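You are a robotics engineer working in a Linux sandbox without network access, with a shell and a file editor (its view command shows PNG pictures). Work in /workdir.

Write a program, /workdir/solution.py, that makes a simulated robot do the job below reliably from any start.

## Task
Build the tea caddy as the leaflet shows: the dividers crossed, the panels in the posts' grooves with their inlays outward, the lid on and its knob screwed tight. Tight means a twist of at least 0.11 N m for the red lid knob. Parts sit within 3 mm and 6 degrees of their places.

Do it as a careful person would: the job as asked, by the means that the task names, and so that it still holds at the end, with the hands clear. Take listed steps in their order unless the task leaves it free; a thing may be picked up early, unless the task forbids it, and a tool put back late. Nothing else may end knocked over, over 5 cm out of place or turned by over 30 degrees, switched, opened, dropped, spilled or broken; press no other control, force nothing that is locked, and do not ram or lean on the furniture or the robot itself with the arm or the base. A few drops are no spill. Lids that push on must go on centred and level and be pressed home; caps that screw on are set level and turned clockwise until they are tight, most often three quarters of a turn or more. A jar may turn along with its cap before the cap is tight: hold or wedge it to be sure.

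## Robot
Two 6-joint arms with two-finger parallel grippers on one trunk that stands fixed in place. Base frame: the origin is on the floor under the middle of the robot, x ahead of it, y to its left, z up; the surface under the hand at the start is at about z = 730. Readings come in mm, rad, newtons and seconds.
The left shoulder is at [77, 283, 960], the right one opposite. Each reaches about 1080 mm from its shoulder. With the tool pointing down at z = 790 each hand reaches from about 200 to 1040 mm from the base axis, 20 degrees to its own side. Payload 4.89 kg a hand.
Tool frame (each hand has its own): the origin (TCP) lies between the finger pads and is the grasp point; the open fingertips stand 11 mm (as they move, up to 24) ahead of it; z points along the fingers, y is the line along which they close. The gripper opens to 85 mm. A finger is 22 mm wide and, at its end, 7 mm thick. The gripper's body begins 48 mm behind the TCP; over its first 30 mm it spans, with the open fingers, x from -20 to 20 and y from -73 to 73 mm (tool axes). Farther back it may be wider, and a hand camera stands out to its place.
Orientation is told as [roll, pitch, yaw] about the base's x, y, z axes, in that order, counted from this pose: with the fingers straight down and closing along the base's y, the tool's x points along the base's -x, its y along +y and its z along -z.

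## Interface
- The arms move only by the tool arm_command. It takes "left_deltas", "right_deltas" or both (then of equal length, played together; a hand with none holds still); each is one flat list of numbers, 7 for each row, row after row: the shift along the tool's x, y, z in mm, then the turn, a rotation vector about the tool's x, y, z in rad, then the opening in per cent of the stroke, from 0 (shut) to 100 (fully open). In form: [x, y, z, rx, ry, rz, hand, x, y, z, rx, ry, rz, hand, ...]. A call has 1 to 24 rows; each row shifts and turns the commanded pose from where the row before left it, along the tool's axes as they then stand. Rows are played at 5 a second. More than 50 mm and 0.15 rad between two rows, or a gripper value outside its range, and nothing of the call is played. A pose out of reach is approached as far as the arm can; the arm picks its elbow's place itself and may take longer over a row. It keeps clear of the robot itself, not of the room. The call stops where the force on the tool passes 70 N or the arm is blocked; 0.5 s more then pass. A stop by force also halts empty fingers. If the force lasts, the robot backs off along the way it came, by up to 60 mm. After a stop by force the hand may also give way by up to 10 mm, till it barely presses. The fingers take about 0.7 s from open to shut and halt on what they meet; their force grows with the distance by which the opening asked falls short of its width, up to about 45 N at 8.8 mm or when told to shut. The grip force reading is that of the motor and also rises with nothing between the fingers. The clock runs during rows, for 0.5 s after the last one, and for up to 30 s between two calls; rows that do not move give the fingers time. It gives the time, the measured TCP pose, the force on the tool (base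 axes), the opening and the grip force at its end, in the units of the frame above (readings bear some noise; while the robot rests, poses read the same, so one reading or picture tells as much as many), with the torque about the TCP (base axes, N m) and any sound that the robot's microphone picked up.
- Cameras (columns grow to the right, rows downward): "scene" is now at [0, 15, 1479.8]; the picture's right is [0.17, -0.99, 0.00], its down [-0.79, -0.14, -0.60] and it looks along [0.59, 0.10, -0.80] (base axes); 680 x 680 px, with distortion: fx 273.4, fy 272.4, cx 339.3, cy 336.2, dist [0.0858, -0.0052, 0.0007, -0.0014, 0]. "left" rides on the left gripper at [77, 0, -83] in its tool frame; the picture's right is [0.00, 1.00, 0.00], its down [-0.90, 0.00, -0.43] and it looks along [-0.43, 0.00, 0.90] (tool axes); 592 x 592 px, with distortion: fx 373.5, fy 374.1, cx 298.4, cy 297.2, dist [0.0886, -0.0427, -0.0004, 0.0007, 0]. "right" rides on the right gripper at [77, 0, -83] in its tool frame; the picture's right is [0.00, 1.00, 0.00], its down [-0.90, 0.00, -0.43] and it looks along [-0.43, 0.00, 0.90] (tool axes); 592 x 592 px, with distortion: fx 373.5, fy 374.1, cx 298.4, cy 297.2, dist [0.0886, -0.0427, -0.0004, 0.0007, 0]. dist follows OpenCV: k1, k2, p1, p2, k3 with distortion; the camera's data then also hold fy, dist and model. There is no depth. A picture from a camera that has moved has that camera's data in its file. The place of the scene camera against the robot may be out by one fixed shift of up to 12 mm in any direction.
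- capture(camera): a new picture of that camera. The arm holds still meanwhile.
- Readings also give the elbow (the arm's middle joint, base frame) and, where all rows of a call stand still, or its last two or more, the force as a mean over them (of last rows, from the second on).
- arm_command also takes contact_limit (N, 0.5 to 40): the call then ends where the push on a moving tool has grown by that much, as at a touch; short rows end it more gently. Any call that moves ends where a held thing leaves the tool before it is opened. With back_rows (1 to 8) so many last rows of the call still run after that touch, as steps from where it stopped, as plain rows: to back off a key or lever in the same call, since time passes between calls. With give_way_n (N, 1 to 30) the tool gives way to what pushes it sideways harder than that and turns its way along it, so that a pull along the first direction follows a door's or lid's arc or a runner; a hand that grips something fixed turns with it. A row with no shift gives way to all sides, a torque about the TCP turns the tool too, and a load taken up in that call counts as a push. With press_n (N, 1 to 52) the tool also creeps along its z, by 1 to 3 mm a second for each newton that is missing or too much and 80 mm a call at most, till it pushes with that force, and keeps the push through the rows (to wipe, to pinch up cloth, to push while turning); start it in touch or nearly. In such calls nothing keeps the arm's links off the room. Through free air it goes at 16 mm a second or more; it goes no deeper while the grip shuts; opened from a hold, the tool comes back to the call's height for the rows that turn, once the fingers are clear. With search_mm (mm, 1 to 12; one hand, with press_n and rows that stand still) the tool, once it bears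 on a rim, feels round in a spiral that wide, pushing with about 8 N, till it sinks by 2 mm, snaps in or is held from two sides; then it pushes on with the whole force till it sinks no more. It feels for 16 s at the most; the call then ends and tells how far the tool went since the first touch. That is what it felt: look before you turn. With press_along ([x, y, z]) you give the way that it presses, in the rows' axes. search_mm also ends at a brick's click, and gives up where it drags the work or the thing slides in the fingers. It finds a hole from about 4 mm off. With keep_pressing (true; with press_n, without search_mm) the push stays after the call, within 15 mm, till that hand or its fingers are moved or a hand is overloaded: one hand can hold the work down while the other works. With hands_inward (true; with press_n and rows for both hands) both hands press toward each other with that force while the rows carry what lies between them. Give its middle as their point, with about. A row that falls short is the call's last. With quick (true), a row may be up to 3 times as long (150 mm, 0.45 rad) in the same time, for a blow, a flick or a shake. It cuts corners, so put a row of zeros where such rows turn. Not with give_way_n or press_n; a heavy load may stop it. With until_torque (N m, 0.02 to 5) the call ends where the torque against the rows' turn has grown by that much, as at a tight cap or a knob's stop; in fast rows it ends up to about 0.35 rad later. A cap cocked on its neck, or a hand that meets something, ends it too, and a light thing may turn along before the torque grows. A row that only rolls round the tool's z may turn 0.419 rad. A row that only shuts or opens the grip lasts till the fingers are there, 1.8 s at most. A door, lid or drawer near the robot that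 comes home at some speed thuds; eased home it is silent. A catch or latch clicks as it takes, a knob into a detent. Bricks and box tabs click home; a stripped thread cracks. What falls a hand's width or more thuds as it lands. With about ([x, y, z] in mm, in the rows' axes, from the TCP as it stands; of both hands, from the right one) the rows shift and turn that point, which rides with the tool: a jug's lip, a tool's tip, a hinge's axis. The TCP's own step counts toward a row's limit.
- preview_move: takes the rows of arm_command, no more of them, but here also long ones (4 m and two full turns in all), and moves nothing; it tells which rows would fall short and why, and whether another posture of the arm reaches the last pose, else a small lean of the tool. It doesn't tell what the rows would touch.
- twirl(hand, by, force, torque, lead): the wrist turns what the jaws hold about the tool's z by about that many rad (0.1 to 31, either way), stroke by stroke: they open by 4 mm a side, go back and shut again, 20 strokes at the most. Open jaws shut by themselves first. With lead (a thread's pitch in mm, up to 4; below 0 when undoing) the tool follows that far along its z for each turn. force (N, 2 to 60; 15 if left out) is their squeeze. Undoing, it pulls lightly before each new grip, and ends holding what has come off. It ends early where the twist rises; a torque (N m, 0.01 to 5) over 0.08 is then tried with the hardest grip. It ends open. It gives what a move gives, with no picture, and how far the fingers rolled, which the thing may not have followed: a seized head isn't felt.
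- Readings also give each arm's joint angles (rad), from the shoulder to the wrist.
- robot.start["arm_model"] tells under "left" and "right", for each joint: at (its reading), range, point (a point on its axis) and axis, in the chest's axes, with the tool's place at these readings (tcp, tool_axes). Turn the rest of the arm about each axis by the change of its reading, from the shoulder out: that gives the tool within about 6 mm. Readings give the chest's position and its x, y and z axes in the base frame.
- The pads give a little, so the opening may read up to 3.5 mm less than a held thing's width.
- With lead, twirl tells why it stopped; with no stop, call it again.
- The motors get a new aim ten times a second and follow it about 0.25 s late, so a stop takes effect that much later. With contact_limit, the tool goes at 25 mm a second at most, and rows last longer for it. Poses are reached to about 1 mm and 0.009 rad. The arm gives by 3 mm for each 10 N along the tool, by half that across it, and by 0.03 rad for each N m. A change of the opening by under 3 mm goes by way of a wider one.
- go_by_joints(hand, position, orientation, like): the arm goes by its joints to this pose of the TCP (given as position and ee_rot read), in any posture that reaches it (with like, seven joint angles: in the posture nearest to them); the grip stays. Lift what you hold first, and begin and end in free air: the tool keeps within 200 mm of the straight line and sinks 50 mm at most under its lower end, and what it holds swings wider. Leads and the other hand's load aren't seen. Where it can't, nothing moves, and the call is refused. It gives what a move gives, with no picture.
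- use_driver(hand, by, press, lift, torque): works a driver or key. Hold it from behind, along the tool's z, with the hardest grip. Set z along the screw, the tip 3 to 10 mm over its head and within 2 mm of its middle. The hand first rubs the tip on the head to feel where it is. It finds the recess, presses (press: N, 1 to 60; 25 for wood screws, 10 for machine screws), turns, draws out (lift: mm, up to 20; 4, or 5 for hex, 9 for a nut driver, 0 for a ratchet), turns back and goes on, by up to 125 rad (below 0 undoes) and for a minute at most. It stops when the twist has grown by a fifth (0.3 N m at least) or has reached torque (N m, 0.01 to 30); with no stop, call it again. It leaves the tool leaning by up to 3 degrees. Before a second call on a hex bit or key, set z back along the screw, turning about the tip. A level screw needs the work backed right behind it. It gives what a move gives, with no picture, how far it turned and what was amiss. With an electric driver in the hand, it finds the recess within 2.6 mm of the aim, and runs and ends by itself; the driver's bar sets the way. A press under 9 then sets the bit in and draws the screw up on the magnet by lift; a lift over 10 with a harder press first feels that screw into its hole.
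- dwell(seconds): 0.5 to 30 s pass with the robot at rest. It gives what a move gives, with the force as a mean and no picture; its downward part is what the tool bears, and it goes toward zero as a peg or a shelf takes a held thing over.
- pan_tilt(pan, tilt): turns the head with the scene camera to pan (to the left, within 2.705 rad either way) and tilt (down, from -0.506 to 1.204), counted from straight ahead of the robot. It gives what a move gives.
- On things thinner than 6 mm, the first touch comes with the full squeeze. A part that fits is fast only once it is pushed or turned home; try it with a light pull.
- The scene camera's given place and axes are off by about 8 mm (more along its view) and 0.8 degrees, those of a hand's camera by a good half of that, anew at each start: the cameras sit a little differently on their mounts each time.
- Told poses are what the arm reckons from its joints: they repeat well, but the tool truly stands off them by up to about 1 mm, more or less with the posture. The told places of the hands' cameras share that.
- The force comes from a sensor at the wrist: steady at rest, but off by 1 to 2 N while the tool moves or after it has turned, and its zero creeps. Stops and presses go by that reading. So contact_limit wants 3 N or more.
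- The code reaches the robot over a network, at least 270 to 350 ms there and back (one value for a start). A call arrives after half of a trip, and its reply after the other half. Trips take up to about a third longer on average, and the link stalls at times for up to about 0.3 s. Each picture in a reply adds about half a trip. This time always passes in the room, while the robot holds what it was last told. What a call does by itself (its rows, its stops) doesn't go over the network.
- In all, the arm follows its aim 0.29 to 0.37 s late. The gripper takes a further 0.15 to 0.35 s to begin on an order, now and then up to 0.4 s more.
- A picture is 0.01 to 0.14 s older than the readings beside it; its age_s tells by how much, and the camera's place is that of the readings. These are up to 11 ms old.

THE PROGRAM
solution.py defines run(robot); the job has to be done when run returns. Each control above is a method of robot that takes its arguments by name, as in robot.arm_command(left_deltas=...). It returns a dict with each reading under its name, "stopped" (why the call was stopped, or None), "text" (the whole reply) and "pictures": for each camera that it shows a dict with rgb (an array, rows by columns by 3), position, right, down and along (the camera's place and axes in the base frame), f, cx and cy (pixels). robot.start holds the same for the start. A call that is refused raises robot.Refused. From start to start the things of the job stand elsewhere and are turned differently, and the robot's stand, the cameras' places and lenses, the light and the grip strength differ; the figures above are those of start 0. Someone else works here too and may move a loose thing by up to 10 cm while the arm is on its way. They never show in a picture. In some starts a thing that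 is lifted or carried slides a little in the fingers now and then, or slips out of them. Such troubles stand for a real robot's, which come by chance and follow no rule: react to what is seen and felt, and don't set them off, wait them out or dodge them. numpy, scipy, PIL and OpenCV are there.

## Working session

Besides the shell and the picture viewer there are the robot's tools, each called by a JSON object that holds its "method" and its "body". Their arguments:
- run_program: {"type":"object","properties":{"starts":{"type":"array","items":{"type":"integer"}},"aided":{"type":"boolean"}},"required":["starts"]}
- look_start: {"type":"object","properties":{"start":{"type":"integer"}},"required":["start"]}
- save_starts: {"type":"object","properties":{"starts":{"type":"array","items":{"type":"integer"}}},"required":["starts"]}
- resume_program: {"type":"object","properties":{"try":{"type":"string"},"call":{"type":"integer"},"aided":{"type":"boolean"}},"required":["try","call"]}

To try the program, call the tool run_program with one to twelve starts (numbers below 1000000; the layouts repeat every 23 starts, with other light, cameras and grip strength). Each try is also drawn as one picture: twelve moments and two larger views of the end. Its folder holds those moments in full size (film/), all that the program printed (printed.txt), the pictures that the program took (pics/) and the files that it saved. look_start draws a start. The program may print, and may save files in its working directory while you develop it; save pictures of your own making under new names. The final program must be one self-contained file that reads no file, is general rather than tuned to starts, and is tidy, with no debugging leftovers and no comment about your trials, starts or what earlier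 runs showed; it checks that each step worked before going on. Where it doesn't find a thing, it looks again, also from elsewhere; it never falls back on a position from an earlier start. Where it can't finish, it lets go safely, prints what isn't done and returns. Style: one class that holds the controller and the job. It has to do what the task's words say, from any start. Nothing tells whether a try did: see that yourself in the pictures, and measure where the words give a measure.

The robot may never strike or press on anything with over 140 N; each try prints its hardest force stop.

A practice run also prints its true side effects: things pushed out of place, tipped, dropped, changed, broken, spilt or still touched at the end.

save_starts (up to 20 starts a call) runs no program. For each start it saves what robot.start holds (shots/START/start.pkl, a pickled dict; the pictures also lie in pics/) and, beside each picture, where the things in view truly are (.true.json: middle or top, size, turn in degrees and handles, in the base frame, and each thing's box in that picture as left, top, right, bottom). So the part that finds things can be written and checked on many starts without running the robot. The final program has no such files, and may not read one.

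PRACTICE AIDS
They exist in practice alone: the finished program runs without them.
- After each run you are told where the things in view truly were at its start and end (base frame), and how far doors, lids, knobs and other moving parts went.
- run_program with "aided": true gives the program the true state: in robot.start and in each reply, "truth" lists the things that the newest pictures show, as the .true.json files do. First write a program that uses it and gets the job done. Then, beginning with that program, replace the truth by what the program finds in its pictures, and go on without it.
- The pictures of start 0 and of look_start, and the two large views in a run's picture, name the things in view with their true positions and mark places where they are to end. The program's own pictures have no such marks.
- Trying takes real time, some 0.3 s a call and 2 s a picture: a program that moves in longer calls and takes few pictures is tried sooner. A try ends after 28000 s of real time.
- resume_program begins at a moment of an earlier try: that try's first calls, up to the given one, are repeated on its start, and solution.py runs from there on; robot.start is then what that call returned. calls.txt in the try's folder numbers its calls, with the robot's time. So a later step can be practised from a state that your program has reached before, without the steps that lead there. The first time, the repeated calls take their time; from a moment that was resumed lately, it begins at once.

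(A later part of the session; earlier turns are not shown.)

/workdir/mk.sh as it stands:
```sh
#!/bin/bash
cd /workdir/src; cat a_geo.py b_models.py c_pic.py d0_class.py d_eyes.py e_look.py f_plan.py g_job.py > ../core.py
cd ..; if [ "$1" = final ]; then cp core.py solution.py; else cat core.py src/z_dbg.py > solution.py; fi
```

```bash
cd /workdir; cat src/d_eyes.py src/e_look.py
```

```text
    # ------------------------------------------------------------ seeing

    def make_view(self, picture, mount):
        axes = np.array([picture["right"], picture["down"], picture["along"]]).T
        told = frame(picture["position"], turn_of(axes))
        lens = Record(f=picture["f"], fy=picture.get("fy", picture["f"]), cx=picture["cx"],
                      cy=picture["cy"], dist=picture.get("dist", np.zeros(5)))
        return Record(image=np.asarray(picture["rgb"], np.uint8), lens=lens, told=told,
                      pose=told @ frame(mount[:3], mount[3:]), sway=np.zeros(6),
                      fingers=np.zeros((0, 4, 4)))

    def grade(self, view):
        """Sort the picture's pixels into colours, with the work board as the grey card."""
        points = placed(self.base.pose, grid(np.arange(-380, 400, 20), np.arange(-90, 180, 20),
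                                             [BOARD_TOP]))
        pixels = project(view, points)
        bare = in_picture(view, pixels)
        bare[bare] = ~hidden(np.vstack([self.solids(), view.fingers]), view.pose[:3, 3], points[bare])
        if bare.sum() >= 20:
            self.board_tint = np.median(tint(sample(view.image, pixels[None, bare])[0]), 0)
        view.votes = colour_votes(view.image, self.board_tint)

    def others(self, *without):
        """The things on the table whose place is known."""
        return [thing for thing in (self.base, self.leaflet, *self.parts)
                if thing.pose is not None and not any(thing is other for other in without)]

    def solids(self, *without):
        """The boxes of the table, the board, the board's fittings and the things, in this order."""
        return np.vstack([self.base.pose @ JIG.boxes]
                         + [thing.pose @ thing.shape.boxes for thing in self.others(*without)])

    def polls(self, thing, views, on_top):
        """The views' colour votes, without those that other things or the background explain.

        If the thing may lie on top of the base or of a part, these explain only their own colours.
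        """
        table, board, *fittings = self.base.pose @ JIG.boxes
        cells = frame(grid(np.linspace(-0.875, 0.875, 8), np.linspace(-0.75, 0.75, 4), [1]))
        tiles, pale, polls = cells @ box(0.125, 0.25, 0.001), list(COLOURS).index("pale"), []
        for view in views:
            votes = view.votes * ~covered(view, np.vstack([fittings, view.fingers]))
            for other in self.others(thing):
                mask = covered(view, other.pose @ other.shape.boxes)
                free = ~other.shape.hues & (on_top and other is not self.leaflet)
                votes[:, mask] = np.maximum(votes[:, mask], 0) * free[:, None]
            votes[(votes > 0) & ~covered(view, table @ tiles, 1)] = 0
            votes[pale][(votes[pale] > 0) & ~covered(view, board @ tiles, 1)] = 0
            polls.append((view, votes))
        return polls

    def outline(self, thing, view):
        """The thing's edge points, in its own frame, that the view should show."""
        eye, shape = view.pose[:3, 3], thing.shape
        sight = placed(inv(thing.pose), eye[None]) - shape.curved[:, :3]
        rim = dot(sight, shape.curved[:, 6:9]) * dot(sight, shape.curved[:, 9:]) < 0
        edges = np.vstack([shape.edges, shape.curved[rim, :6]])
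        points = placed(thing.pose, edges[:, :3])
        pixels = project(view, points)
        shown = in_picture(view, pixels)
        boxes = np.vstack([self.solids(thing), thing.pose @ shape.boxes, view.fingers])
        shown[shown] = ~hidden(boxes, eye, points[shown])
        return edges[shown][np.unique(pixels[shown] // 2 @ (1, 1000), return_index=True)[1]]

    def fit(self, thing, views, slack=0, sway=0, mount=0, axes=np.eye(3), radii=(6, 4, 2, 2)):
        """Lay the thing's edges on those in the pictures, and return the edge score.

        slack, sway and mount are the expected errors (3 shifts, 3 turns) of the thing's pose along
        the axes, of each view's pose and of the camera's mount; what has none stays as it is.
        thing.seen then tells whether the pictures bear the thing out.
        """
        start = thing.pose
        spread = np.concatenate([np.zeros(6) + s for s in [slack, mount] + [sway] * len(views)])
        state = np.concatenate([np.zeros(6), self.mount] + [view.sway for view in views])
        shown = [(i, view, smooth(view), edges) for i, view in enumerate(views)
                 if len(edges := self.outline(thing, view))]
        for radius in radii if shown else ():
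            slopes, offsets, trust = [], [], []
            for i, view, image, edges in shown:
                points = placed(thing.pose, edges[:, :3])
                pixels, normals = edge_pixels(view, thing.pose, edges)
                pull = dot(project(view, points + 0.1 * np.eye(3)[:, None]) - pixels, normals).T / 0.1
                own, seen = (np.hstack([pull @ turn, np.cross(points - pivot[:3, 3], pull) @ turn])
                             for pivot, turn in ((thing.pose, axes), (view.pose, view.pose[:3, :3])))
                slope = np.zeros((len(edges), len(state)))
                slope[:, :6], slope[:, 6:12], slope[:, 12 + 6 * i:18 + 6 * i] = own, -seen, -seen
                slopes.append(slope * spread)
                for store, found in zip((offsets, trust), nearest_edges(image, pixels, normals, radius)):
                    store.append(found)
            slopes, offsets, trust = np.vstack(slopes), np.hstack(offsets), np.hstack(trust)
            prior = np.divide(state, spread, out=np.zeros_like(state), where=spread > 0)
            step = np.zeros_like(state)
            for scale in (radius, radius / 2, radius / 3, radius / 3):
                weighted = slopes.T * trust / (1 + ((offsets - slopes @ step) / scale) ** 2) ** 2
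                step = np.linalg.solve(weighted @ slopes + np.eye(len(state)), weighted @ offsets - prior)
            state = state + step * spread
            thing.pose, self.mount = moved(start, axes @ state[:3], axes @ state[3:6]), state[6:12]
            if np.any(sway):
                for view, own_sway in zip(views, state[12:].reshape(-1, 6)):
                    view.sway = own_sway
                    view.pose = view.told @ frame(*np.split(self.mount + own_sway, 2))
        score = sum(edge_score(view, image, thing.pose[None], edges)[0] for _, view, image, edges in shown)
        thing.seen = score > 5 + 0.08 * sum(len(edges) for *_, edges in shown)
        return score

    def climb(self, score, pose, spread, axes=np.eye(3), rounds=5, count=250):
        """Random search for the best scoring pose near the given one."""
        for shrink in 0.6 ** np.arange(rounds):
            steps = self.random.normal(size=(count, 6)) * spread * shrink
            steps[0] = 0
            tries = moved(pose, steps[:, :3] @ axes.T, steps[:, 3:] @ axes.T)
            scores = score(tries)
            pose = tries[scores.argmax()]
        return pose, scores.max()

    def board_in(self, view):
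        """Rough pose of the base in a scene picture, or None: green felt, dark rim, grey board."""
        def tints(points):
            pixels = project(view, points)
            return tint(sample(view.image, pixels)), in_picture(view, pixels)

        def score(poses):
            found, valid = tints(placed(poses, spots))
            errors = found - expected
            errors = (errors - np.median(errors, 1, keepdims=True)) / (0.4, 0.08, 0.08)
            return (valid / (1 + dot(errors, errors))).mean(1)

        xs = np.linspace(-385, 385, 12)
        swatches = {"green": grid((-30, 0, 30), (-30, 0, 30), [5]),
                    "dark": placed(spins(Z, 4), grid([66], (-66, -22, 22), [0])).reshape(-1, 3),
                    "board": grid(xs, (-98, 176), [BOARD_TOP]),
                    "pale": grid(xs, (-130, 210), [TABLE_TOP])}
        spots = np.vstack(list(swatches.values()))
        expected = np.array([COLOURS[name][name == "pale"] for name in swatches for _ in swatches[name]])
        places = grid(np.arange(250, 1150, 12), np.arange(-800, 800, 12), [SURFACE - TABLE_TOP])
        felt, valid = tints(places[:, None] + swatches["green"])
        redder = tints(places[:, None] + swatches["dark"])[0][..., 1].mean(1) - felt[..., 1].mean(1)
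        tries = products(frame(places[np.argsort(-redder * valid.all(1))[:60]]), spins(Z, 72))
        pose, quality = self.climb(score, tries[score(tries).argmax()], (6, 6, 0, 0, 0, 0.03))
        return pose if quality > 0.3 else None

    def sight_base(self, view):
        """Set the view's pose by the base in it, and return where the view first put the base."""
        def score(poses):
            return colour_score(BASE, poses, [(view, view.votes)])

        before = view.pose
        tries = moved(self.base.pose, grid(np.arange(-60, 61, 5), np.arange(-60, 61, 5), [0]))
        seen, quality = self.climb(score, tries[score(tries).argmax()], (4, 4, 3, 0, 0, 0.04))
        if quality < 0.3:
            return None
        view.pose = self.base.pose @ inv(seen) @ view.pose
        offset = inv(view.told) @ view.pose
        view.sway = np.hstack([offset[:3, 3], turn_of(offset)]) - self.mount
        self.fit(self.base, [view], sway=[30] * 3 + [0.1] * 3, radii=(8, 5, 3))
        return before @ inv(view.pose) @ self.base.pose

    def calibrate(self, views):
        """Fit the base's pose and the camera's mount to views from all round the base."""
        for slack, radii in (((30, 30, 5, 0, 0, 0.1), (3, 3, 2)), ((3, 3, 3, 0, 0, 0.01), (2, 2))):
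            self.fit(self.base, views, slack, SWAY, [6] * 3 + [0.012] * 3, radii=radii)

    def find_leaflet(self, views):
        """The leaflet stands on the table behind the board."""
        def score(poses):
            return colour_score(LEAFLET, poses, polls)

        polls = [(view, view.votes * ~covered(view, view.fingers)) for view in views]
        places = frame(grid(np.arange(-300, 301, 25), np.arange(200, 451, 15), [TABLE_TOP]))
        tries = self.base.pose @ products(places, frame(turn=np.outer(np.linspace(-0.6, 0.6, 13), Z)))
        pose, quality = self.climb(score, tries[score(tries).argmax()], (12, 8, 0, 0, 0, 0.05))
        if quality > 0.4:
            self.leaflet.pose = pose

    def ground(self, step):
        """Points on the table, the board and the base where a part's middle may rest."""
        places, points = grid(*[np.arange(*span, step) for span in TABLE]), []
        for spans, top in ((((-48, 48),) * 2, 5), (((-80, 80),) * 2, 0), (BOARD, BOARD_TOP),
                           (TABLE, TABLE_TOP)):
            points.append(np.insert(places[beyond(spans, places) < 7], 2, top, axis=1))
            places = places[beyond(spans, places) > 0]
        return placed(self.base.pose, np.vstack(points))

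    def rack_poses(self, part):
        """The poses in which the part stands in a rack of its kind."""
        if part.kind not in RACKS:
            return np.zeros((0, 4, 4))
        places = grid([RACKS[part.kind].x], RACK_ROWS, [BOARD_TOP + part.shape.half[2]])
        return self.base.pose @ frame(places)

    def search(self, part, views, near=None, within=np.inf, askew=False):
        """Poses in which the part's colours show in the views, one for each way of resting.

        An askew part may be propped up by other things, or lie on them.
        """
        def score(poses):
            return (coverage if askew else colour_score)(shape, poses, polls)

        shape, polls, ground, found = part.shape, self.polls(part, views, askew), self.ground(6), []
        if near is not None:
            ground = ground[norm(ground[:, :2] - near[:2], axis=1) < within]
        if askew:
            ground = np.vstack([ground + height * Z for height in range(4, 80, 10)])
        spread = (4, 4, 5, 0.3, 0.3, 0.15) if askew else (3, 3, 0, 0, 0, 0.12)
        for rest in shape.rests if len(ground) else ():
            places = frame(ground + Z * (abs(UP[rest][2, :3]) @ shape.half))
            order = np.argsort(-colour_score(shape, places @ UP[rest], polls, slice(1)))
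            tries = products(places[order[:900 if askew else 300]], spins(Z, 24) @ UP[rest])
            tries = np.vstack([tries, self.rack_poses(part)])
            pose, _ = self.climb(score, tries[score(tries).argmax()], spread, count=1500 if askew else 250)
            found.append((pose, colour_score(shape, pose[None], polls)[0]))
        found.sort(key=lambda pair: -pair[1])
        return [pose for pose, quality in found if quality > 0.4
                and (askew or quality > found[0][1] - 0.2 and gap_between(pose, found[0][0])[0] < 40)]

    def settle(self, part, views, spread, slack, axes=np.eye(3), count=200):
        """Measure a part whose pose is known to about the spread; return its edge score."""
        def score(poses):
            return sum(edge_score(view, image, poses, edges, 1.5) for view, image, edges in shown)

        shown = [(view, smooth(view), self.outline(part, view)) for view in views]
        part.pose, _ = self.climb(score, part.pose, spread, axes, 4, count)
        return self.fit(part, views, slack, axes=axes, radii=(4, 3, 2))

    def track(self, part, view, slack, spread, axes=np.eye(3)):
        """Measure a part that should be within the slack of its pose.

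        Return whether it has clearly shifted, by something like the spread, instead.
        """
        score = self.fit(part, [view], slack, axes=axes, radii=(4, 3, 2))
        steady = part.pose, part.seen
        gain = self.settle(part, [view], spread, slack, axes, 1200) - score
        distance, angle = gap_between(part.pose, steady[0])
        shifted = gain > 3 + 0.03 * abs(score) and distance + 30 * angle > 1.3
        if not shifted:
            part.pose, part.seen = steady
        return shifted

    def recognise(self, part, views, poses):
        """Give the part the pose, of these and their look-alikes, that the edges bear out best."""
        part.pose, results, solids = poses[0], [], self.solids(part, self.leaflet)
        views = sorted(views, key=lambda view: -len(self.outline(part, view)))[:4]
        for part.pose in products(poses, part.shape.alike):
            askew, swing = abs(part.pose[2, :3]).max() < np.cos(2 * DEGREE), 3 / part.shape.half.max()
            spread = (2, 2, 2, 0.1, 0.1, swing) if askew else (1.5, 1.5, 0, 0, 0, 3 / part.shape.half[0])
            score = self.settle(part, views, spread, (3, 3, 2, 0.06, 0.06, 0.2), count=200 + 600 * askew)
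            seen = part.seen and clearance(part.pose @ part.shape.boxes, solids) > -3
            results.append((seen, score, part.pose))
        part.seen, _, part.pose = max(results, key=lambda result: result[:2])
    # ------------------------------------------------------------ looking

    def adopt(self, view):
        """Take the tool's pose from the view's."""
        tool, told = view.pose @ inv(CAMERA @ frame(self.mount[:3], self.mount[3:])), self.told_tool
        self.bias = tool[:3, 3] - told[:3, 3], turn_of(tool @ inv(told))
        view.fingers = tool @ finger_boxes(max(self.gap - 1.5, 0))
        if self.held:
            self.held.pose = tool @ self.held.grip

    def look(self, by_base=False):
        """A picture from where the hand is; by_base makes the base in it the measure of all."""
        picture = self.robot.capture(camera=self.hand)["pictures"][self.hand]
        view = self.make_view(picture, self.mount)
        self.adopt(view)
        if by_base:
            self.fit(self.base, [view], sway=3 * np.array(SWAY), radii=(5, 3, 2))
            self.adopt(view)
        self.grade(view)
        return view

    def bearing(self, point):
        """The direction from the shoulder to a point."""
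        return np.arctan2(point[1] - 420 * self.side, point[0] - 60)

    def look_at(self, point, distance, bearing, dip, subject=None, by_base=False):
        """A picture of a point, from as near to the wanted direction as the arm can get."""
        changes = grid(np.arange(-120, 121, 12) * DEGREE, np.arange(-24, 33, 8) * DEGREE, (1, 0.8, 1.25))
        changes = changes[np.argsort(abs(changes - (0, 0, 1)) @ (1, 1.5, 1.5))]
        tools = (frame(point, np.outer(bearing + changes[:, 0], Z))
                 @ frame(turn=np.outer(dip + changes[:, 1] - QUARTER, Y)) @ DOWN
                 @ frame(np.outer(-distance * changes[:, 2], Z), QUARTER * Z) @ inv(CAMERA))
        self.opening, solids = STROKE, self.solids(subject, self.base)
        tools = self.lifted(tools)
        arm = arm_at(tools, self.side)
        tools = tools[arm.able & (arm.reach < 795) & (abs(arm.roll) < 2.6) & (lean_of(tools) < 0.9)]
        for fussy, tool in product((bool(subject), False), tools):
            blocked = fussy and hidden(solids, (tool @ CAMERA)[:3, 3], point[None] + 10 * Z)[0]
            if not blocked and self.passable([tool]):
                self.travel(tool)
                return self.look(by_base)
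        raise Mishap("no viewpoint is in reach")

    def find_board(self):
        """Find the base with the head camera, choose the arm for the job and park the other."""
        picture = self.robot.start["pictures"]["scene"]
        for pan in (0.0, 0.6, -0.6, None):
            self.base.pose = self.board_in(self.make_view(picture, np.zeros(6)))
            if self.base.pose is not None:
                break
            if pan is None:
                raise Mishap("the work board was not found")
            for self.side in (1, -1):
                self.park()
            self.reading = self.robot.pan_tilt(pan=pan, tilt=0.9)
            picture = self.robot.capture(camera="scene")["pictures"]["scene"]
        self.side = -1 if self.base.pose[1, 3] > 0 else 1
        self.park()
        self.side = -self.side
        # Until the leaflet is found it may stand anywhere behind the board.
        self.leaflet.pose = self.base.pose @ frame((0, 240, TABLE_TOP)) @ np.diag([1.6, 1, 1, 1])

    def circle_base(self):
        """Views from all round the base, which fix its pose and the camera's mount."""
        views = []
        for turn, dip, distance in ((0, 65, 300), (-90, 82, 240), (-90, 48, 240), (0, 45, 240),
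                                    (90, 48, 240), (90, 82, 240)):
            middle = self.base.pose[:3, 3]
            view = self.look_at(middle, distance, self.bearing(middle) + turn * DEGREE, dip * DEGREE)
            seen = self.sight_base(view)
            if seen is not None and not views:
                self.base.pose = frame([*seen[:2, 3], middle[2]], turn_of(seen) * Z)
                seen = self.sight_base(view)
            if seen is not None:
                views.append(view)
        if len(views) < 4:
            raise Mishap("the hand camera does not show the base")
        self.calibrate(views)
        return views

    def sweep(self, turn=0):
        """Views of the whole table: where each aims and which way it looks, in the jig's frame."""
        aims = ((400, -50, 125), (210, -80, 125), (-20, -110, 115), (-255, -50, 115), (-255, 100, 130),
                (-220, 210, 170), (-20, 230, 150), (190, 210, 170), (400, 180, 160))
        yaw = turn_of(self.base.pose)[2]
        return [self.look_at(placed(self.base.pose, np.array([[x, y, 0]]))[0], 330,
                             yaw + (bearing + turn) * DEGREE, 55 * DEGREE) for x, y, bearing in aims]

    def take_stock(self, views):
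        """Find every part that is not built in yet."""
        self.find_leaflet(views)
        loose = [part for part in self.parts if not part.step]
        for part in loose:
            part.pose = None
        for part in loose:
            poses = self.search(part, views) or self.search(part, views, self.base.pose[:3, 3], 300, True)
            if poses:
                self.recognise(part, views, poses)
                part.sure = any(gap_between(part.pose, rack)[0] < 5 for rack in self.rack_poses(part))
                if not part.seen:
                    part.pose = None

    def look_round(self):
        self.astray = None
        self.take_stock(self.sweep(self.random.uniform(-40, 40)))

    def side_views(self, part, distance):
        place = part.pose[:3, 3]
        return [self.look_at(place, distance, self.bearing(place) + turn * DEGREE, 52 * DEGREE, part)
                for turn in (-45, 45)]

    def find(self, part):
        """Look closely at a part from two sides, and farther round if it is not where it was."""
        for distance, within in ((190, 120), (300, 250), (190, 120)):
            known, views = part.pose, self.side_views(part, distance)
            poses = self.search(part, views, known[:3, 3], within)
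            if part is self.astray:
                poses += self.search(part, views, known[:3, 3], within, askew=True)
            self.recognise(part, views, poses + [known])
            part.sure = part.seen and distance < 200 and gap_between(part.pose, known)[0] < 50
            if part.sure:
                return
            if not part.seen:
                part.pose = known
                if distance > 200:
                    break
        self.look_round()
```

```bash
cd /workdir; cat src/f_plan.py src/z_dbg.py
```

```text
    # ------------------------------------------------------------ planning

    def strain(self, tools):
        """How awkward the TCP poses are; infinite where the arm or the grasp won't do."""
        low, high = arm_at(tools, self.side), arm_at(moved(tools, 100 * Z), self.side)
        able = low.able & high.able & (lean_of(tools) < 50 * DEGREE) & (abs(tools[..., 2, 1]) < 0.35)
        cost = (4 * lean_of(tools) + 0.2 * abs(low.roll) + 3 * np.maximum(abs(low.roll) - 2.6, 0)
                + 0.03 * np.maximum(high.reach - 785, 0))
        return np.where(able, cost, np.inf)

    def has_room(self, part, pose, grasp, width, margin):
        """Whether the hand, open and shut, is clear of everything with the part at this pose."""
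        tool, solids = pose @ grasp, self.solids(part)
        spread, shut = tool @ finger_boxes(min(width + 2 * FINGER_PLAY, STROKE)), tool @ finger_boxes(width)
        hand, own = tool @ HAND_BOXES, pose @ part.shape.boxes
        floor, others, fingers = solids[:2], solids[2:], np.vstack([spread, shut])
        return (clearance(fingers, others, 5) > margin
                and clearance(fingers, floor, 2) > 1 and clearance(np.vstack([spread, hand]), own, 2) > 1
                and clearance(np.vstack([hand, link_boxes(tool, self.side)]), solids) > 2 + 2 * margin)

    def holds(self, part, pose, final):
        """Grasps of the part at this pose, with their widths and costs."""
        options = [grip for grip in GRIPS[part.kind] if grip.final or not final]
        tools = pose @ np.array([grip.pose for grip in options])
        level = (lean_of(tools) < (10 if final else 50) * DEGREE) & (abs(tools[:, 2, 1]) < 0.35)
        options, tools = [grip for grip, keep in zip(options, level) if keep], tools[level]
        if not options:
            return tools, np.zeros(0), np.zeros(0)
        tips = heights(tools[:, None] @ np.array([finger_boxes(grip.width)[0] for grip in options])[:, None])
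        lift = np.maximum(heights(pose @ part.shape.boxes)[0].min() + 1.7 - tips[0][:, 0], 0)
        tools = moved(tools, np.outer(lift, Z))
        anchors = np.array([grip.anchor for grip in options]) @ pose[:3, :3].T
        widths = np.array([grip.width for grip in options], float)
        costs = (self.strain(tools) + norm(anchors[:, :2], axis=1) / 20 - anchors[:, 2] / 30
                 + widths / 40 + lift / 10)
        return inv(pose) @ tools, widths, costs

    def moves(self, part, pose, targets, final, margin):
        """Ways to take the part from this pose to the targets, one for each target, best first."""
        grasps, widths, costs = self.holds(part, pose, final)
        usable = np.argsort(costs)[:min(np.isfinite(costs).sum(), 150)]
        if not len(usable) or not len(targets):
            return
        tools = targets @ grasps[usable, None]
        total = costs[usable, None] + self.strain(tools)
        if final:
            total[lean_of(tools) > 10 * DEGREE] = np.inf
        free, served = {}, set()
        for flat in np.argsort(total, axis=None)[:min(np.isfinite(total).sum(), 3000)]:
            row, target = divmod(flat, len(targets))
            grasp, width = grasps[usable[row]], widths[usable[row]]
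            if row not in free:
                free[row] = self.has_room(part, pose, grasp, width, margin)
            if (free[row] and target not in served
                    and self.has_room(part, targets[target], grasp, width, margin)):
                served.add(target)
                yield Record(part=part, grasp=grasp, reach=inv(part.pose) @ pose @ grasp, width=width,
                             target=targets[target], final=final, cost=total[row, target])

    def level_room(self, points):
        """How far the points are from the board's edge, or from the outskirts of the table."""
        local = placed(inv(self.base.pose), points)
        return np.minimum(abs(beyond(BOARD, local)), -beyond(TABLE, local) - 50)

    def room_round(self, bulk, solids, most):
        """How far a box is from other things and from steps in the ground."""
        level = self.level_room(placed(bulk, grid(*[np.linspace(-1, 1, 9)] * 3))).min()
        return min(level + 2, clearance(bulk[None], solids[2:], most))

    def rests(self, part):
        """Poses in which the part can be put down for a while, on the roomiest places in reach."""
        half, solids, places = part.shape.half, self.solids(part), self.ground(20)
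        reach = arm_at(frame(places + 60 * Z) @ DOWN, self.side).reach
        places, reach = places[abs(reach - 520) < 250], reach[abs(reach - 520) < 250]
        room = [clearance(frame(place)[None] @ box(1, 1, (1, 70)), solids[2:], 90) for place in places]
        worth = np.minimum(room, self.level_room(places) + 20) - ((reach - 540) / 50) ** 2
        lying = np.array([frame(Z * (abs(UP[up][2, :3]) @ half)) @ UP[up] for up in part.shape.stands])
        poses = []
        for _ in range(5):
            spot = places[worth.argmax()]
            worth[norm(places - spot, axis=1) < 70] = -np.inf
            if len(poses) < 50 * len(lying):
                poses += [pose for pose in frame(spot) @ products(spins(Z, 24), lying)
                          if self.room_round(pose @ box(*half), solids, 13) > 12]
        for rack in self.rack_poses(part):
            on_end = rack @ frame(Z * (half[0] - half[2])) @ products(spins(Z, 2), [UP["x"], UP["-x"]])
            if clearance(on_end[0] @ part.shape.boxes, solids[len(JIG.boxes):]) > 10:
                poses += list(on_end)
        return np.reshape(poses, (-1, 4, 4))

    def plan(self, parts, goals):
        """The first move of the shortest chain that takes one of the parts to a goal, or None.

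        As a last resort the fingers come askew, and turn the part a little as they shut.
        """
        def turnovers(part, poses):
            """The least number of rests that the part needs to come to stand as at the goal."""
            upright = np.max(poses[..., 2, :3] @ goals[:, 2, :3].T, -1)
            flat = (part.kind in RACKS) & (abs(poses[..., 2, 1]) > 0.7)
            return np.where(flat, 2, np.round(1 - upright))

        def first_move(part, pose, depth, margin):
            if turnovers(part, pose) > depth:
                return None
            if not depth:
                return next(self.moves(part, pose, goals, True, margin), None)
            if id(part) not in rests:
                rests[id(part)] = self.rests(part)
            targets = rests[id(part)][turnovers(part, rests[id(part)]) < depth]
            for move in islice(self.moves(part, pose, targets, False, margin), 40 // depth):
                if first_move(part, move.target, depth - 1, margin):
                    return move
            return None

        rests = {}
        for depth, margin, skew in (*product(range(4), (4, 1.5), [0]), *product((1, 2), [1.5], SKEWS)):
            found = [move for part in parts
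                     if (move := first_move(part, moved(part.pose, turn=skew * Z), depth, margin))]
            if found:
                return min(found, key=lambda move: move.cost)
        return None

    def plan_drag(self, part):
        """The TCP's poses on a straight way along which a fingertip can slide the part clear."""
        solids, bulk = self.solids(part), part.pose @ box(*part.shape.half)
        top = part.pose[:3, 3] + Z * np.min(part.shape.half / (abs(part.pose[2, :3]) + 1e-9))
        tools = frame(top) @ spins(Z, 12) @ DOWN @ frame(-fingertip(0) * Z)
        hand, options = np.vstack([finger_boxes(0), HAND_BOXES]), []
        for way in (self.base.pose @ spins(Z, 24))[:, :3, 0]:
            for length in range(10, 220, 10):
                if clearance(moved(bulk, length * way + 2 * Z)[None], solids) < -1:
                    break
                worth = self.room_round(moved(bulk, length * way - 3 * Z), solids, 35) - length / 20
                options.append((worth, np.outer(np.arange(0, length + 1, 5), way)))
        options = sorted((option for option in options if len(option[1]) > 5), key=lambda option: -option[0])
        for (_, shifts), tool in product(options[:60], tools[np.argsort(self.strain(tools))]):
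            path = moved(tool, shifts)
            if np.isfinite(self.strain(path)).all() and clearance(products(path[::2], hand), solids) > 1:
                return path
        raise Mishap(f"no way was found to grasp the {part.kind}")


# ---------------------------------------------------------------- development only
import pickle as _pk, time as _time, traceback as _tb
cv2.setNumThreads(1)
np.set_printoptions(precision=2, suppress=True, linewidth=220)
_LOG = [None]
import os as _os, json as _json
_DEV = _json.load(open('/workdir/dev.json')).get(_os.getcwd().split('start')[-1], {}) if _os.path.exists('/workdir/dev.json') else {}
DROPS = {int(k): v for k, v in _DEV.get('drops', {}).items()}
if 'steps' in _DEV: STEPS = [STEPS[i] for i in _DEV['steps']]; CaddyBuilder.square_lid = lambda s: None
def L(*a):
    print(*a, file=_LOG[0], flush=True)
class _Rec:
    def __init__(s, robot, keep=True):
        s._r, s.start, s.Refused, s.n, s.t = robot, robot.start, robot.Refused, 0, 0
        s._f = open('calls.pkl', 'wb') if keep else None
        if keep: _pk.dump(robot.start, s._f)
    def __getattr__(s, name):
        def call(**k):
            r = getattr(s._r, name)(**k); s.n += 1; s.t = r.get('time', s.t); s.truth = r.get('truth')
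            if s._f: _pk.dump((name, k, r), s._f); s._f.flush()
            extra = [l for l in r.get('text', '').split('\n') if l and not l.startswith(('left', 'right', 'time', 'chest', 'head', 'stopped', 'truth', 'pic'))]
            if name != 'capture' and (extra or name == 'twirl'): L('      #%d %s' % (s.n, name), r.get('stopped'), extra[:4])
            return r
        return call
class Dbg(CaddyBuilder):
    def rel(s, T, G=None):
        D = inv(s.base.pose if G is None else G) @ T
        return '%s %s' % (D[:3, 3].round(2), (turn_of(D) / DEGREE).round(2))
    def tag(s): return '#%d t%.0f cpu%.0f' % (s.robot.n, s.robot.t, _time.process_time())
    def play(s, poses, **o):
        try: r = super().play(poses, **o)
        finally:
            rd = s.reading
            if 'contact_limit' in o or rd['stopped']:
                L('     ', s.tag(), 'play', len(poses), o, 'F', rd[s.hand + '_force'], 'gap', s.gap, (rd['stopped'] or '')[:70], 'held ' + s.rel(s.held.pose, s.G) if s.held and hasattr(s, 'G') else 'tool ' + s.rel(s.tool, poses[-1]))
        return r
    def look(s, by_base=False):
        v = super().look(by_base); v.n = s.robot.n
        if by_base: L('     ', s.tag(), 'sway', v.sway * [1, 1, 1, 1e3, 1e3, 1e3])
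        return v
    def tr(s, part):
        T = [t for t in getattr(s.robot, 'truth', None) or [] if part.kind in t['name'] and ('knob' in t['name']) == (part.kind == 'knob')]
        if not T or part.pose is None: return ''
        t = min(T, key=lambda t: norm(part.pose[:3, 3] - t['centre']))
        return 'TRUTH d %s yaw %s tilt %s' % ((part.pose[:3, 3] - t['centre']).round(1), t['yaw'], t['tilt'])
    def fit(s, thing, views, *a, **k):
        r = super().fit(thing, views, *a, **k); s.sc = r; return r
    def track(s, part, view, *a):
        b = part.pose; r = super().track(part, view, *a); n = len(s.outline(part, view))
        L('    ', s.tag(), 'track', part.kind, s.rel(part.pose, b), 'seen', part.seen, 'SHIFT' * int(r), 'n', n, 'q %.2f' % (edge_score(view, smooth(view), part.pose[None], s.outline(part, view))[0] / max(n, 1)), s.tr(part))
        s.snap(part, [view], b); return r
    def snap(s, part, views, before=None):
        if s.robot._f:
            with open('fits.pkl', 'ab') as f:
                _pk.dump([(v.n, part.kind, project(v, placed(part.pose, s.outline(part, v)[:, :3])).astype(np.float32), project(v, placed(s.base.pose, s.outline(s.base, v)[:, :3])).astype(np.float32)) for v in views], f)
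    def recognise(s, part, views, poses):
        super().recognise(part, views, poses)
        L('    ', s.tag(), 'recognise', part.kind, len(poses), s.rel(part.pose), 'up', part.pose[2, :3], 'seen', part.seen, s.tr(part))
        if len(views) < 4: s.snap(part, views)
    def calibrate(s, views):
        super().calibrate(views); L(s.tag(), 'calib', s.base.pose[:3, 3], turn_of(s.base.pose) / DEGREE, s.mount * [1, 1, 1, 1e3, 1e3, 1e3], 'sway', np.abs([v.sway for v in views]).max(0) * [1, 1, 1, 1e3, 1e3, 1e3])
    def take_stock(s, views):
        super().take_stock(views); L(s.tag(), 'stock: missing', [p.kind for p in s.parts if p.pose is None], 'leaflet', (inv(s.base.pose) @ s.leaflet.pose)[:2, 3])
    def pick(s, m):
        t = m.part.pose @ m.grasp; g = m.target @ m.grasp
        L('  ', s.tag(), 'pick', m.part.kind, s.rel(m.part.pose), 'final' if m.final else 'REST ' + s.rel(m.target), 'w', m.width, 'tcp', m.grasp[:3, 3].round(), 'lean %.0f>%.0f roll %.0f>%.0f reach %.0f>%.0f' % (lean_of(t) / DEGREE, lean_of(g) / DEGREE, arm_at(t, s.side).roll / DEGREE, arm_at(g, s.side).roll / DEGREE, arm_at(t, s.side).reach, arm_at(g, s.side).reach))
        s.picks = getattr(s, 'picks', 0) + 1; super().pick(m); L('     ', s.tag(), 'gap', s.gap)
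    def bring(s, goal, *a):
        s.G = goal; return super().bring(goal, *a)
    def put_down(s, goal):
        s.G = goal; return super().put_down(goal)
    def drag(s, part):
        L('  ', s.tag(), 'DRAG', part.kind, s.rel(part.pose)); super().drag(part); L('  ', s.tag(), 'dragged to', s.rel(part.pose))
    def settle(s, part, views, *a, **k):
        b = part.pose; r = super().settle(part, views, *a, **k)
        if part is s.lid and s.held is s.knob: L('    ', s.tag(), 'lid test', s.rel(part.pose, b), s.tr(part)); s.snap(part, views)
        return r
    def plan(s, parts, goals):
        t = _time.process_time(); m = super().plan(parts, goals)
        if m is None or _time.process_time() - t > 3: L('  ', s.tag(), 'plan', m is not None, '%.0fs' % (_time.process_time() - t))
        return m
    def travel(s, goal):
        n = getattr(s, 'picks', 0)
        if s.held and n in DROPS and not hasattr(s.robot._r, 'world'):
            f = DROPS.pop(n); s.get_clear(); end = s.lifted(goal); path = tool_line(s.tool, moved(s.tool, (end[:3, 3] - s.tool[:3, 3]) * f[0] + s.base.pose[:3, :3] @ (*f[1:], 0)), s.side)
            s.glide(path); L('  ', s.tag(), 'TEST DROP at', s.rel(s.held.pose)); h, s.held = s.held, None
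            s.opening = h.width + 12; s.glide(tool_line(s.tool, moved(s.tool, unit((end[:3, 3] - s.tool[:3, 3]) * (1, 1, 0)) * 45), s.side)); s.grip(0); s.held = h
        super().travel(goal)
    def insert(s, goal, step):
        s.G = goal; return super().insert(goal, step)
    def seat(s, goal):
        super().seat(goal); L('    ', s.tag(), 'seated', s.rel(s.held.pose, goal))
    def align(s, goal, h, tries=4):
        n = s.robot.n; super().align(goal, h, tries)
        low = np.array([[0, 0, -np.sign(goal[2, 2]) * s.held.shape.half[2]]])
        L('     ', s.tag(), 'align', s.robot.n - n, s.rel(s.held.pose, s.G), 'foot', placed(inv(s.G) @ s.held.pose, low)[0, :2], 'aim', (inv(s.G) @ goal)[:2, 3])
    def check(s, part, goal):
        try: super().check(part, goal)
        finally: L('    ', s.tag(), 'check', s.rel(part.pose, goal), part.seen)
    def install(s, step):
        L(s.tag(), '==', step.name); super().install(step)
    def advance(s, step):
        try: super().advance(step)
        except Exception as e:
            L('  ', s.tag(), 'MISHAP', repr(e)); raise
    def make_view(s, picture, mount):
        if s.robot._f:
            with open('state.pkl', 'ab') as f: _pk.dump((s.robot.n, s.side, s.mount, s.base.pose, s.leaflet.pose, s.board_tint, [(p.kind, p.pose, p is s.held, getattr(p, 'first_grip', None), p.step and p.step.name) for p in s.parts]), f)
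        return super().make_view(picture, mount)
def run(robot, keep=True, log='log.txt'):
    _LOG[0] = open(log, 'w')
    b = Dbg(_Rec(robot, keep))
    try: b.run()
    except Exception:
        L(_tb.format_exc()); print(_tb.format_exc()[-300:])
    L(b.tag(), 'END', [st.name for st in STEPS if not b.done(st)])
    return b
```

```bash
cd /workdir; ./mk.sh; rm -f dev.json; df -h . | tail -1; du -sh runs
```

```text
/dev/vda        252G  3.3G   78G   4% /
1.7G	runs
```

{"method": "run_program", "body": {"starts": [44,30,24,33,38,27], "aided": true}}

```text
start 44: the program ran to its end; ended at 1237 s after 609 calls; force stops 0; side effects: none; picture: runs/013_start44/film.png
truly, at the start (base frame, mm): grooved corner post middle [1080.0, 262.0, 741.0], turned 58.0 degrees; inlaid side panel middle [788.0, 407.0, 767.0], turned -135.0 degrees; slotted divider middle [887.0, 506.0, 759.0], turned -135.0 degrees; grooved corner post middle [553.0, 312.0, 741.0], turned -122.0 degrees; inlaid side panel middle [837.0, 359.0, 767.0], turned -135.0 degrees; slotted divider middle [936.0, 457.0, 759.0], turned -135.0 degrees; grooved corner post middle [622.0, 378.0, 763.0], turned 48.0 degrees; inlaid side panel middle [885.0, 310.0, 767.0], turned -135.0 degrees; slotted divider middle [984.0, 409.0, 759.0], turned -135.0 degrees; grooved corner post middle [526.0, -78.0, 772.0], turned -112.0 degrees; inlaid side panel middle [933.0, 262.0, 767.0], turned -135.0 degrees; slotted divider middle [1032.0, 361.0, 759.0], turned -135.0 degrees; veneered caddy lid middle [576.0, 83.0, 756.0], turned 113.0 degrees; red lid knob middle [410.0, 132.0, 745.0], turned -87.0 degrees; caddy base middle [704.0, 230.0, 749.0], turned -135.0 degrees; caddy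 parts board middle [732.0, 202.0, 740.0], turned -135.0 degrees
truly, at the end (base frame, mm): grooved corner post middle [704.0, 144.0, 778.0], turned 45.0 degrees; inlaid side panel middle [662.0, 273.0, 783.0], turned -135.0 degrees; grooved corner post middle [619.0, 230.0, 778.0], turned -45.0 degrees; inlaid side panel middle [661.0, 188.0, 783.0], turned -45.0 degrees; grooved corner post middle [704.0, 315.0, 778.0], turned -135.0 degrees; veneered caddy lid middle [704.0, 230.0, 822.0], turned 45.0 degrees; red lid knob middle [704.0, 230.0, 848.0], turned -57.0 degrees; rough oak board middle [643.0, -615.0, 791.0], turned 45.0 degrees
an upper divider: the divider does not go in
The caddy is built.

start 30: the program ran to its end; ended at 963 s after 438 calls; force stops 0; side effects: none; picture: runs/013_start30/film.png
truly, at the start (base frame, mm): grooved corner post middle [930.0, -575.0, 763.0], turned 127.0 degrees; inlaid side panel middle [895.0, -270.0, 767.0], turned -180.0 degrees; slotted divider middle [1035.0, -270.0, 759.0], turned -180.0 degrees; grooved corner post middle [799.0, -207.0, 763.0], turned -49.0 degrees; inlaid side panel middle [895.0, -338.0, 767.0], turned -180.0 degrees; slotted divider middle [1035.0, -338.0, 759.0], turned -180.0 degrees; grooved corner post middle [556.0, -462.0, 772.0], turned -84.0 degrees; inlaid side panel middle [895.0, -406.0, 767.0], turned -180.0 degrees; slotted divider middle [1035.0, -406.0, 759.0], turned -180.0 degrees; grooved corner post middle [645.0, -202.0, 763.0], turned 163.0 degrees; inlaid side panel middle [895.0, -474.0, 767.0], turned -180.0 degrees; slotted divider middle [1035.0, -474.0, 759.0], turned -180.0 degrees; veneered caddy lid middle [329.0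, -302.0, 756.0], turned 110.0 degrees; red lid knob middle [435.0, -464.0, 754.0], turned -6.0 degrees; caddy leaflet middle [662.0, -722.0, 863.0], turned 180.0 degrees; caddy parts board middle [710.0, -375.0, 740.0], turned -180.0 degrees
truly, at the end (base frame, mm): inlaid side panel middle [649.0, -334.0, 783.0], turned -90.0 degrees; slotted divider middle [709.0, -315.0, 775.0], turned -180.0 degrees; grooved corner post middle [650.0, -274.0, 778.0], turned -90.0 degrees; inlaid side panel middle [710.0, -274.0, 783.0], turned 180.0 degrees; grooved corner post middle [650.0, -395.0, 778.0], turned 0.0 degrees; grooved corner post middle [770.0, -275.0, 778.0], turned -180.0 degrees; veneered caddy lid middle [710.0, -335.0, 822.0], turned -180.0 degrees; red lid knob middle [710.0, -335.0, 848.0], turned 16.0 degrees; caddy base middle [710.0, -335.0, 749.0], turned -180.0 degrees; caddy parts board middle [710.0, -375.0, 740.0], turned -180.0 degrees; caddy leaflet middle [662.0, -722.0, 863.0], turned 180.0 degrees
The caddy is built.

start 24: the program ran to its end; ended at 1115 s after 500 calls; force stops 0; side effects: none; picture: runs/013_start24/film.png
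truly, at the start (base frame, mm): grooved corner post middle [628.0, -35.0, 772.0], turned -1.0 degrees; inlaid side panel middle [824.0, 371.0, 767.0], turned -135.0 degrees; slotted divider middle [923.0, 470.0, 759.0], turned -135.0 degrees; grooved corner post middle [719.0, 356.0, 763.0], turned -164.0 degrees; inlaid side panel middle [872.0, 323.0, 767.0], turned -135.0 degrees; slotted divider middle [971.0, 422.0, 759.0], turned -135.0 degrees; grooved corner post middle [556.0, 229.0, 763.0], turned -72.0 degrees; inlaid side panel middle [920.0, 275.0, 767.0], turned -135.0 degrees; slotted divider middle [1019.0, 374.0, 759.0], turned -135.0 degrees; grooved corner post middle [713.0, -85.0, 750.0], turned -118.0 degrees; inlaid side panel middle [968.0, 227.0, 767.0], turned -135.0 degrees; slotted divider middle [1067.0, 326.0, 759.0], turned -135.0 degrees; veneered caddy lid middle [532.0, 80.0, 756.0], turned -141.0 degrees; red lid knob middle [408.0, -161.0, 745.0], turned 99.0 degrees; caddy base middle [739.0, 194.0, 749.0], turned -135.0 degrees; caddy parts board middle [767.0, 166.0, 740.0], turned -135.0 degrees
truly, at the end (base frame, mm): grooved corner post middle [654.0, 195.0, 778.0], turned -45.0 degrees; grooved corner post middle [740.0, 279.0, 778.0], turned -135.0 degrees; inlaid side panel middle [697.0, 237.0, 783.0], turned -135.0 degrees; grooved corner post middle [739.0, 109.0, 778.0], turned 45.0 degrees; inlaid side panel middle [697.0, 151.0, 783.0], turned -45.0 degrees; veneered caddy lid middle [739.0, 194.0, 822.0], turned -135.0 degrees; red lid knob middle [739.0, 194.0, 848.0], turned 5.0 degrees; rough oak board middle [679.0, -651.0, 791.0], turned 45.0 degrees
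a panel: the panel does not reach its seat
The caddy is built.

start 33: the program ran to its end; ended at 1073 s after 473 calls; force stops 0; side effects: none; picture: runs/013_start33/film.png
truly, at the start (base frame, mm): grooved corner post middle [544.0, 227.0, 741.0], turned -119.0 degrees; inlaid side panel middle [824.0, 371.0, 767.0], turned -135.0 degrees; slotted divider middle [923.0, 470.0, 759.0], turned -135.0 degrees; grooved corner post middle [786.0, -24.0, 772.0], turned -6.0 degrees; inlaid side panel middle [872.0, 323.0, 767.0], turned -135.0 degrees; slotted divider middle [971.0, 422.0, 759.0], turned -135.0 degrees; grooved corner post middle [867.0, 273.0, 772.0], turned -132.0 degrees; inlaid side panel middle [920.0, 275.0, 767.0], turned -135.0 degrees; slotted divider middle [1019.0, 374.0, 759.0], turned -135.0 degrees; grooved corner post middle [896.0, 59.0, 763.0], turned -156.0 degrees; inlaid side panel middle [968.0, 227.0, 767.0], turned -135.0 degrees; slotted divider middle [1067.0, 326.0, 759.0], turned -135.0 degrees; veneered caddy lid middle [631.0, 2.0, 756.0], turned 59.0 degrees; red lid knob middle [494.0, -72.0, 754.0], turned -94.0 degrees; caddy base middle [739.0, 194.0, 749.0], turned -135.0 degrees; caddy leaflet middle [1040.0, -41.0, 863.0], turned -123.0 degrees
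truly, at the end (base frame, mm): inlaid side panel middle [697.0, 238.0, 783.0], turned -135.0 degrees; grooved corner post middle [654.0, 196.0, 778.0], turned -46.0 degrees; grooved corner post middle [740.0, 280.0, 778.0], turned -136.0 degrees; inlaid side panel middle [696.0, 153.0, 783.0], turned -46.0 degrees; grooved corner post middle [738.0, 110.0, 778.0], turned 45.0 degrees; veneered caddy lid middle [739.0, 195.0, 822.0], turned 45.0 degrees; red lid knob middle [739.0, 195.0, 848.0], turned -75.0 degrees; rough oak board middle [679.0, -651.0, 791.0], turned 45.0 degrees
The caddy is built.

start 38: the program ran to its end; ended at 890 s after 435 calls; force stops 0; side effects: none; picture: runs/013_start38/film.png
truly, at the start (base frame, mm): grooved corner post middle [1026.0, 217.0, 763.0], turned -6.0 degrees; inlaid side panel middle [788.0, 407.0, 767.0], turned -135.0 degrees; slotted divider middle [887.0, 506.0, 759.0], turned -135.0 degrees; grooved corner post middle [628.0, 25.0, 772.0], turned -89.0 degrees; inlaid side panel middle [837.0, 358.0, 767.0], turned -135.0 degrees; slotted divider middle [936.0, 457.0, 759.0], turned -135.0 degrees; grooved corner post middle [539.0, 113.0, 772.0], turned -105.0 degrees; inlaid side panel middle [885.0, 310.0, 767.0], turned -135.0 degrees; slotted divider middle [984.0, 409.0, 759.0], turned -135.0 degrees; grooved corner post middle [610.0, -40.0, 772.0], turned -138.0 degrees; inlaid side panel middle [933.0, 262.0, 767.0], turned -135.0 degrees; slotted divider middle [1032.0, 361.0, 759.0], turned -135.0 degrees; veneered caddy lid middle [451.0, -69.0, 756.0], turned -85.0 degrees; red lid knob middle [452.0, 164.0, 745.0], turned -156.0 degrees; caddy base middle [704.0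, 230.0, 749.0], turned -135.0 degrees; caddy leaflet middle [907.0, -93.0, 863.0], turned -119.0 degrees
truly, at the end (base frame, mm): grooved corner post middle [704.0, 144.0, 778.0], turned 45.0 degrees; inlaid side panel middle [661.0, 273.0, 783.0], turned -135.0 degrees; grooved corner post middle [704.0, 315.0, 778.0], turned -135.0 degrees; inlaid side panel middle [661.0, 186.0, 783.0], turned -45.0 degrees; grooved corner post middle [618.0, 230.0, 778.0], turned -45.0 degrees; veneered caddy lid middle [704.0, 230.0, 822.0], turned -135.0 degrees; red lid knob middle [704.0, 230.0, 848.0], turned -137.0 degrees; rough oak board middle [643.0, -615.0, 791.0], turned 45.0 degrees
The caddy is built.

start 27: the program ran to its end; ended at 1045 s after 480 calls; force stops 0; side effects: none; picture: runs/013_start27/film.png
truly, at the start (base frame, mm): grooved corner post middle [858.0, 64.0, 772.0], turned -118.0 degrees; inlaid side panel middle [824.0, 371.0, 767.0], turned -135.0 degrees; slotted divider middle [923.0, 470.0, 759.0], turned -135.0 degrees; grooved corner post middle [632.0, 304.0, 763.0], turned -64.0 degrees; inlaid side panel middle [872.0, 323.0, 767.0], turned -135.0 degrees; slotted divider middle [971.0, 422.0, 759.0], turned -135.0 degrees; grooved corner post middle [522.0, -58.0, 772.0], turned -74.0 degrees; inlaid side panel middle [920.0, 275.0, 767.0], turned -135.0 degrees; slotted divider middle [1019.0, 374.0, 759.0], turned -135.0 degrees; grooved corner post middle [467.0, -25.0, 772.0], turned 35.0 degrees; inlaid side panel middle [968.0, 227.0, 767.0], turned -135.0 degrees; slotted divider middle [1067.0, 326.0, 759.0], turned -135.0 degrees; veneered caddy lid middle [694.0, -92.0, 756.0],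 turned 48.0 degrees; red lid knob middle [437.0, -106.0, 745.0], turned -164.0 degrees; caddy base middle [739.0, 194.0, 749.0], turned -135.0 degrees; caddy parts board middle [767.0, 166.0, 740.0], turned -135.0 degrees
truly, at the end (base frame, mm): grooved corner post middle [740.0, 279.0, 778.0], turned -135.0 degrees; grooved corner post middle [654.0, 195.0, 778.0], turned -46.0 degrees; inlaid side panel middle [697.0, 237.0, 783.0], turned -136.0 degrees; inlaid side panel middle [696.0, 151.0, 783.0], turned -45.0 degrees; grooved corner post middle [738.0, 109.0, 778.0], turned 44.0 degrees; veneered caddy lid middle [739.0, 194.0, 822.0], turned 45.0 degrees; red lid knob middle [739.0, 194.0, 848.0], turned -139.0 degrees; rough oak board middle [679.0, -651.0, 791.0], turned 45.0 degrees
a panel: the panel does not reach its seat
a panel: the panel slipped out of the fingers
The caddy is built.
```

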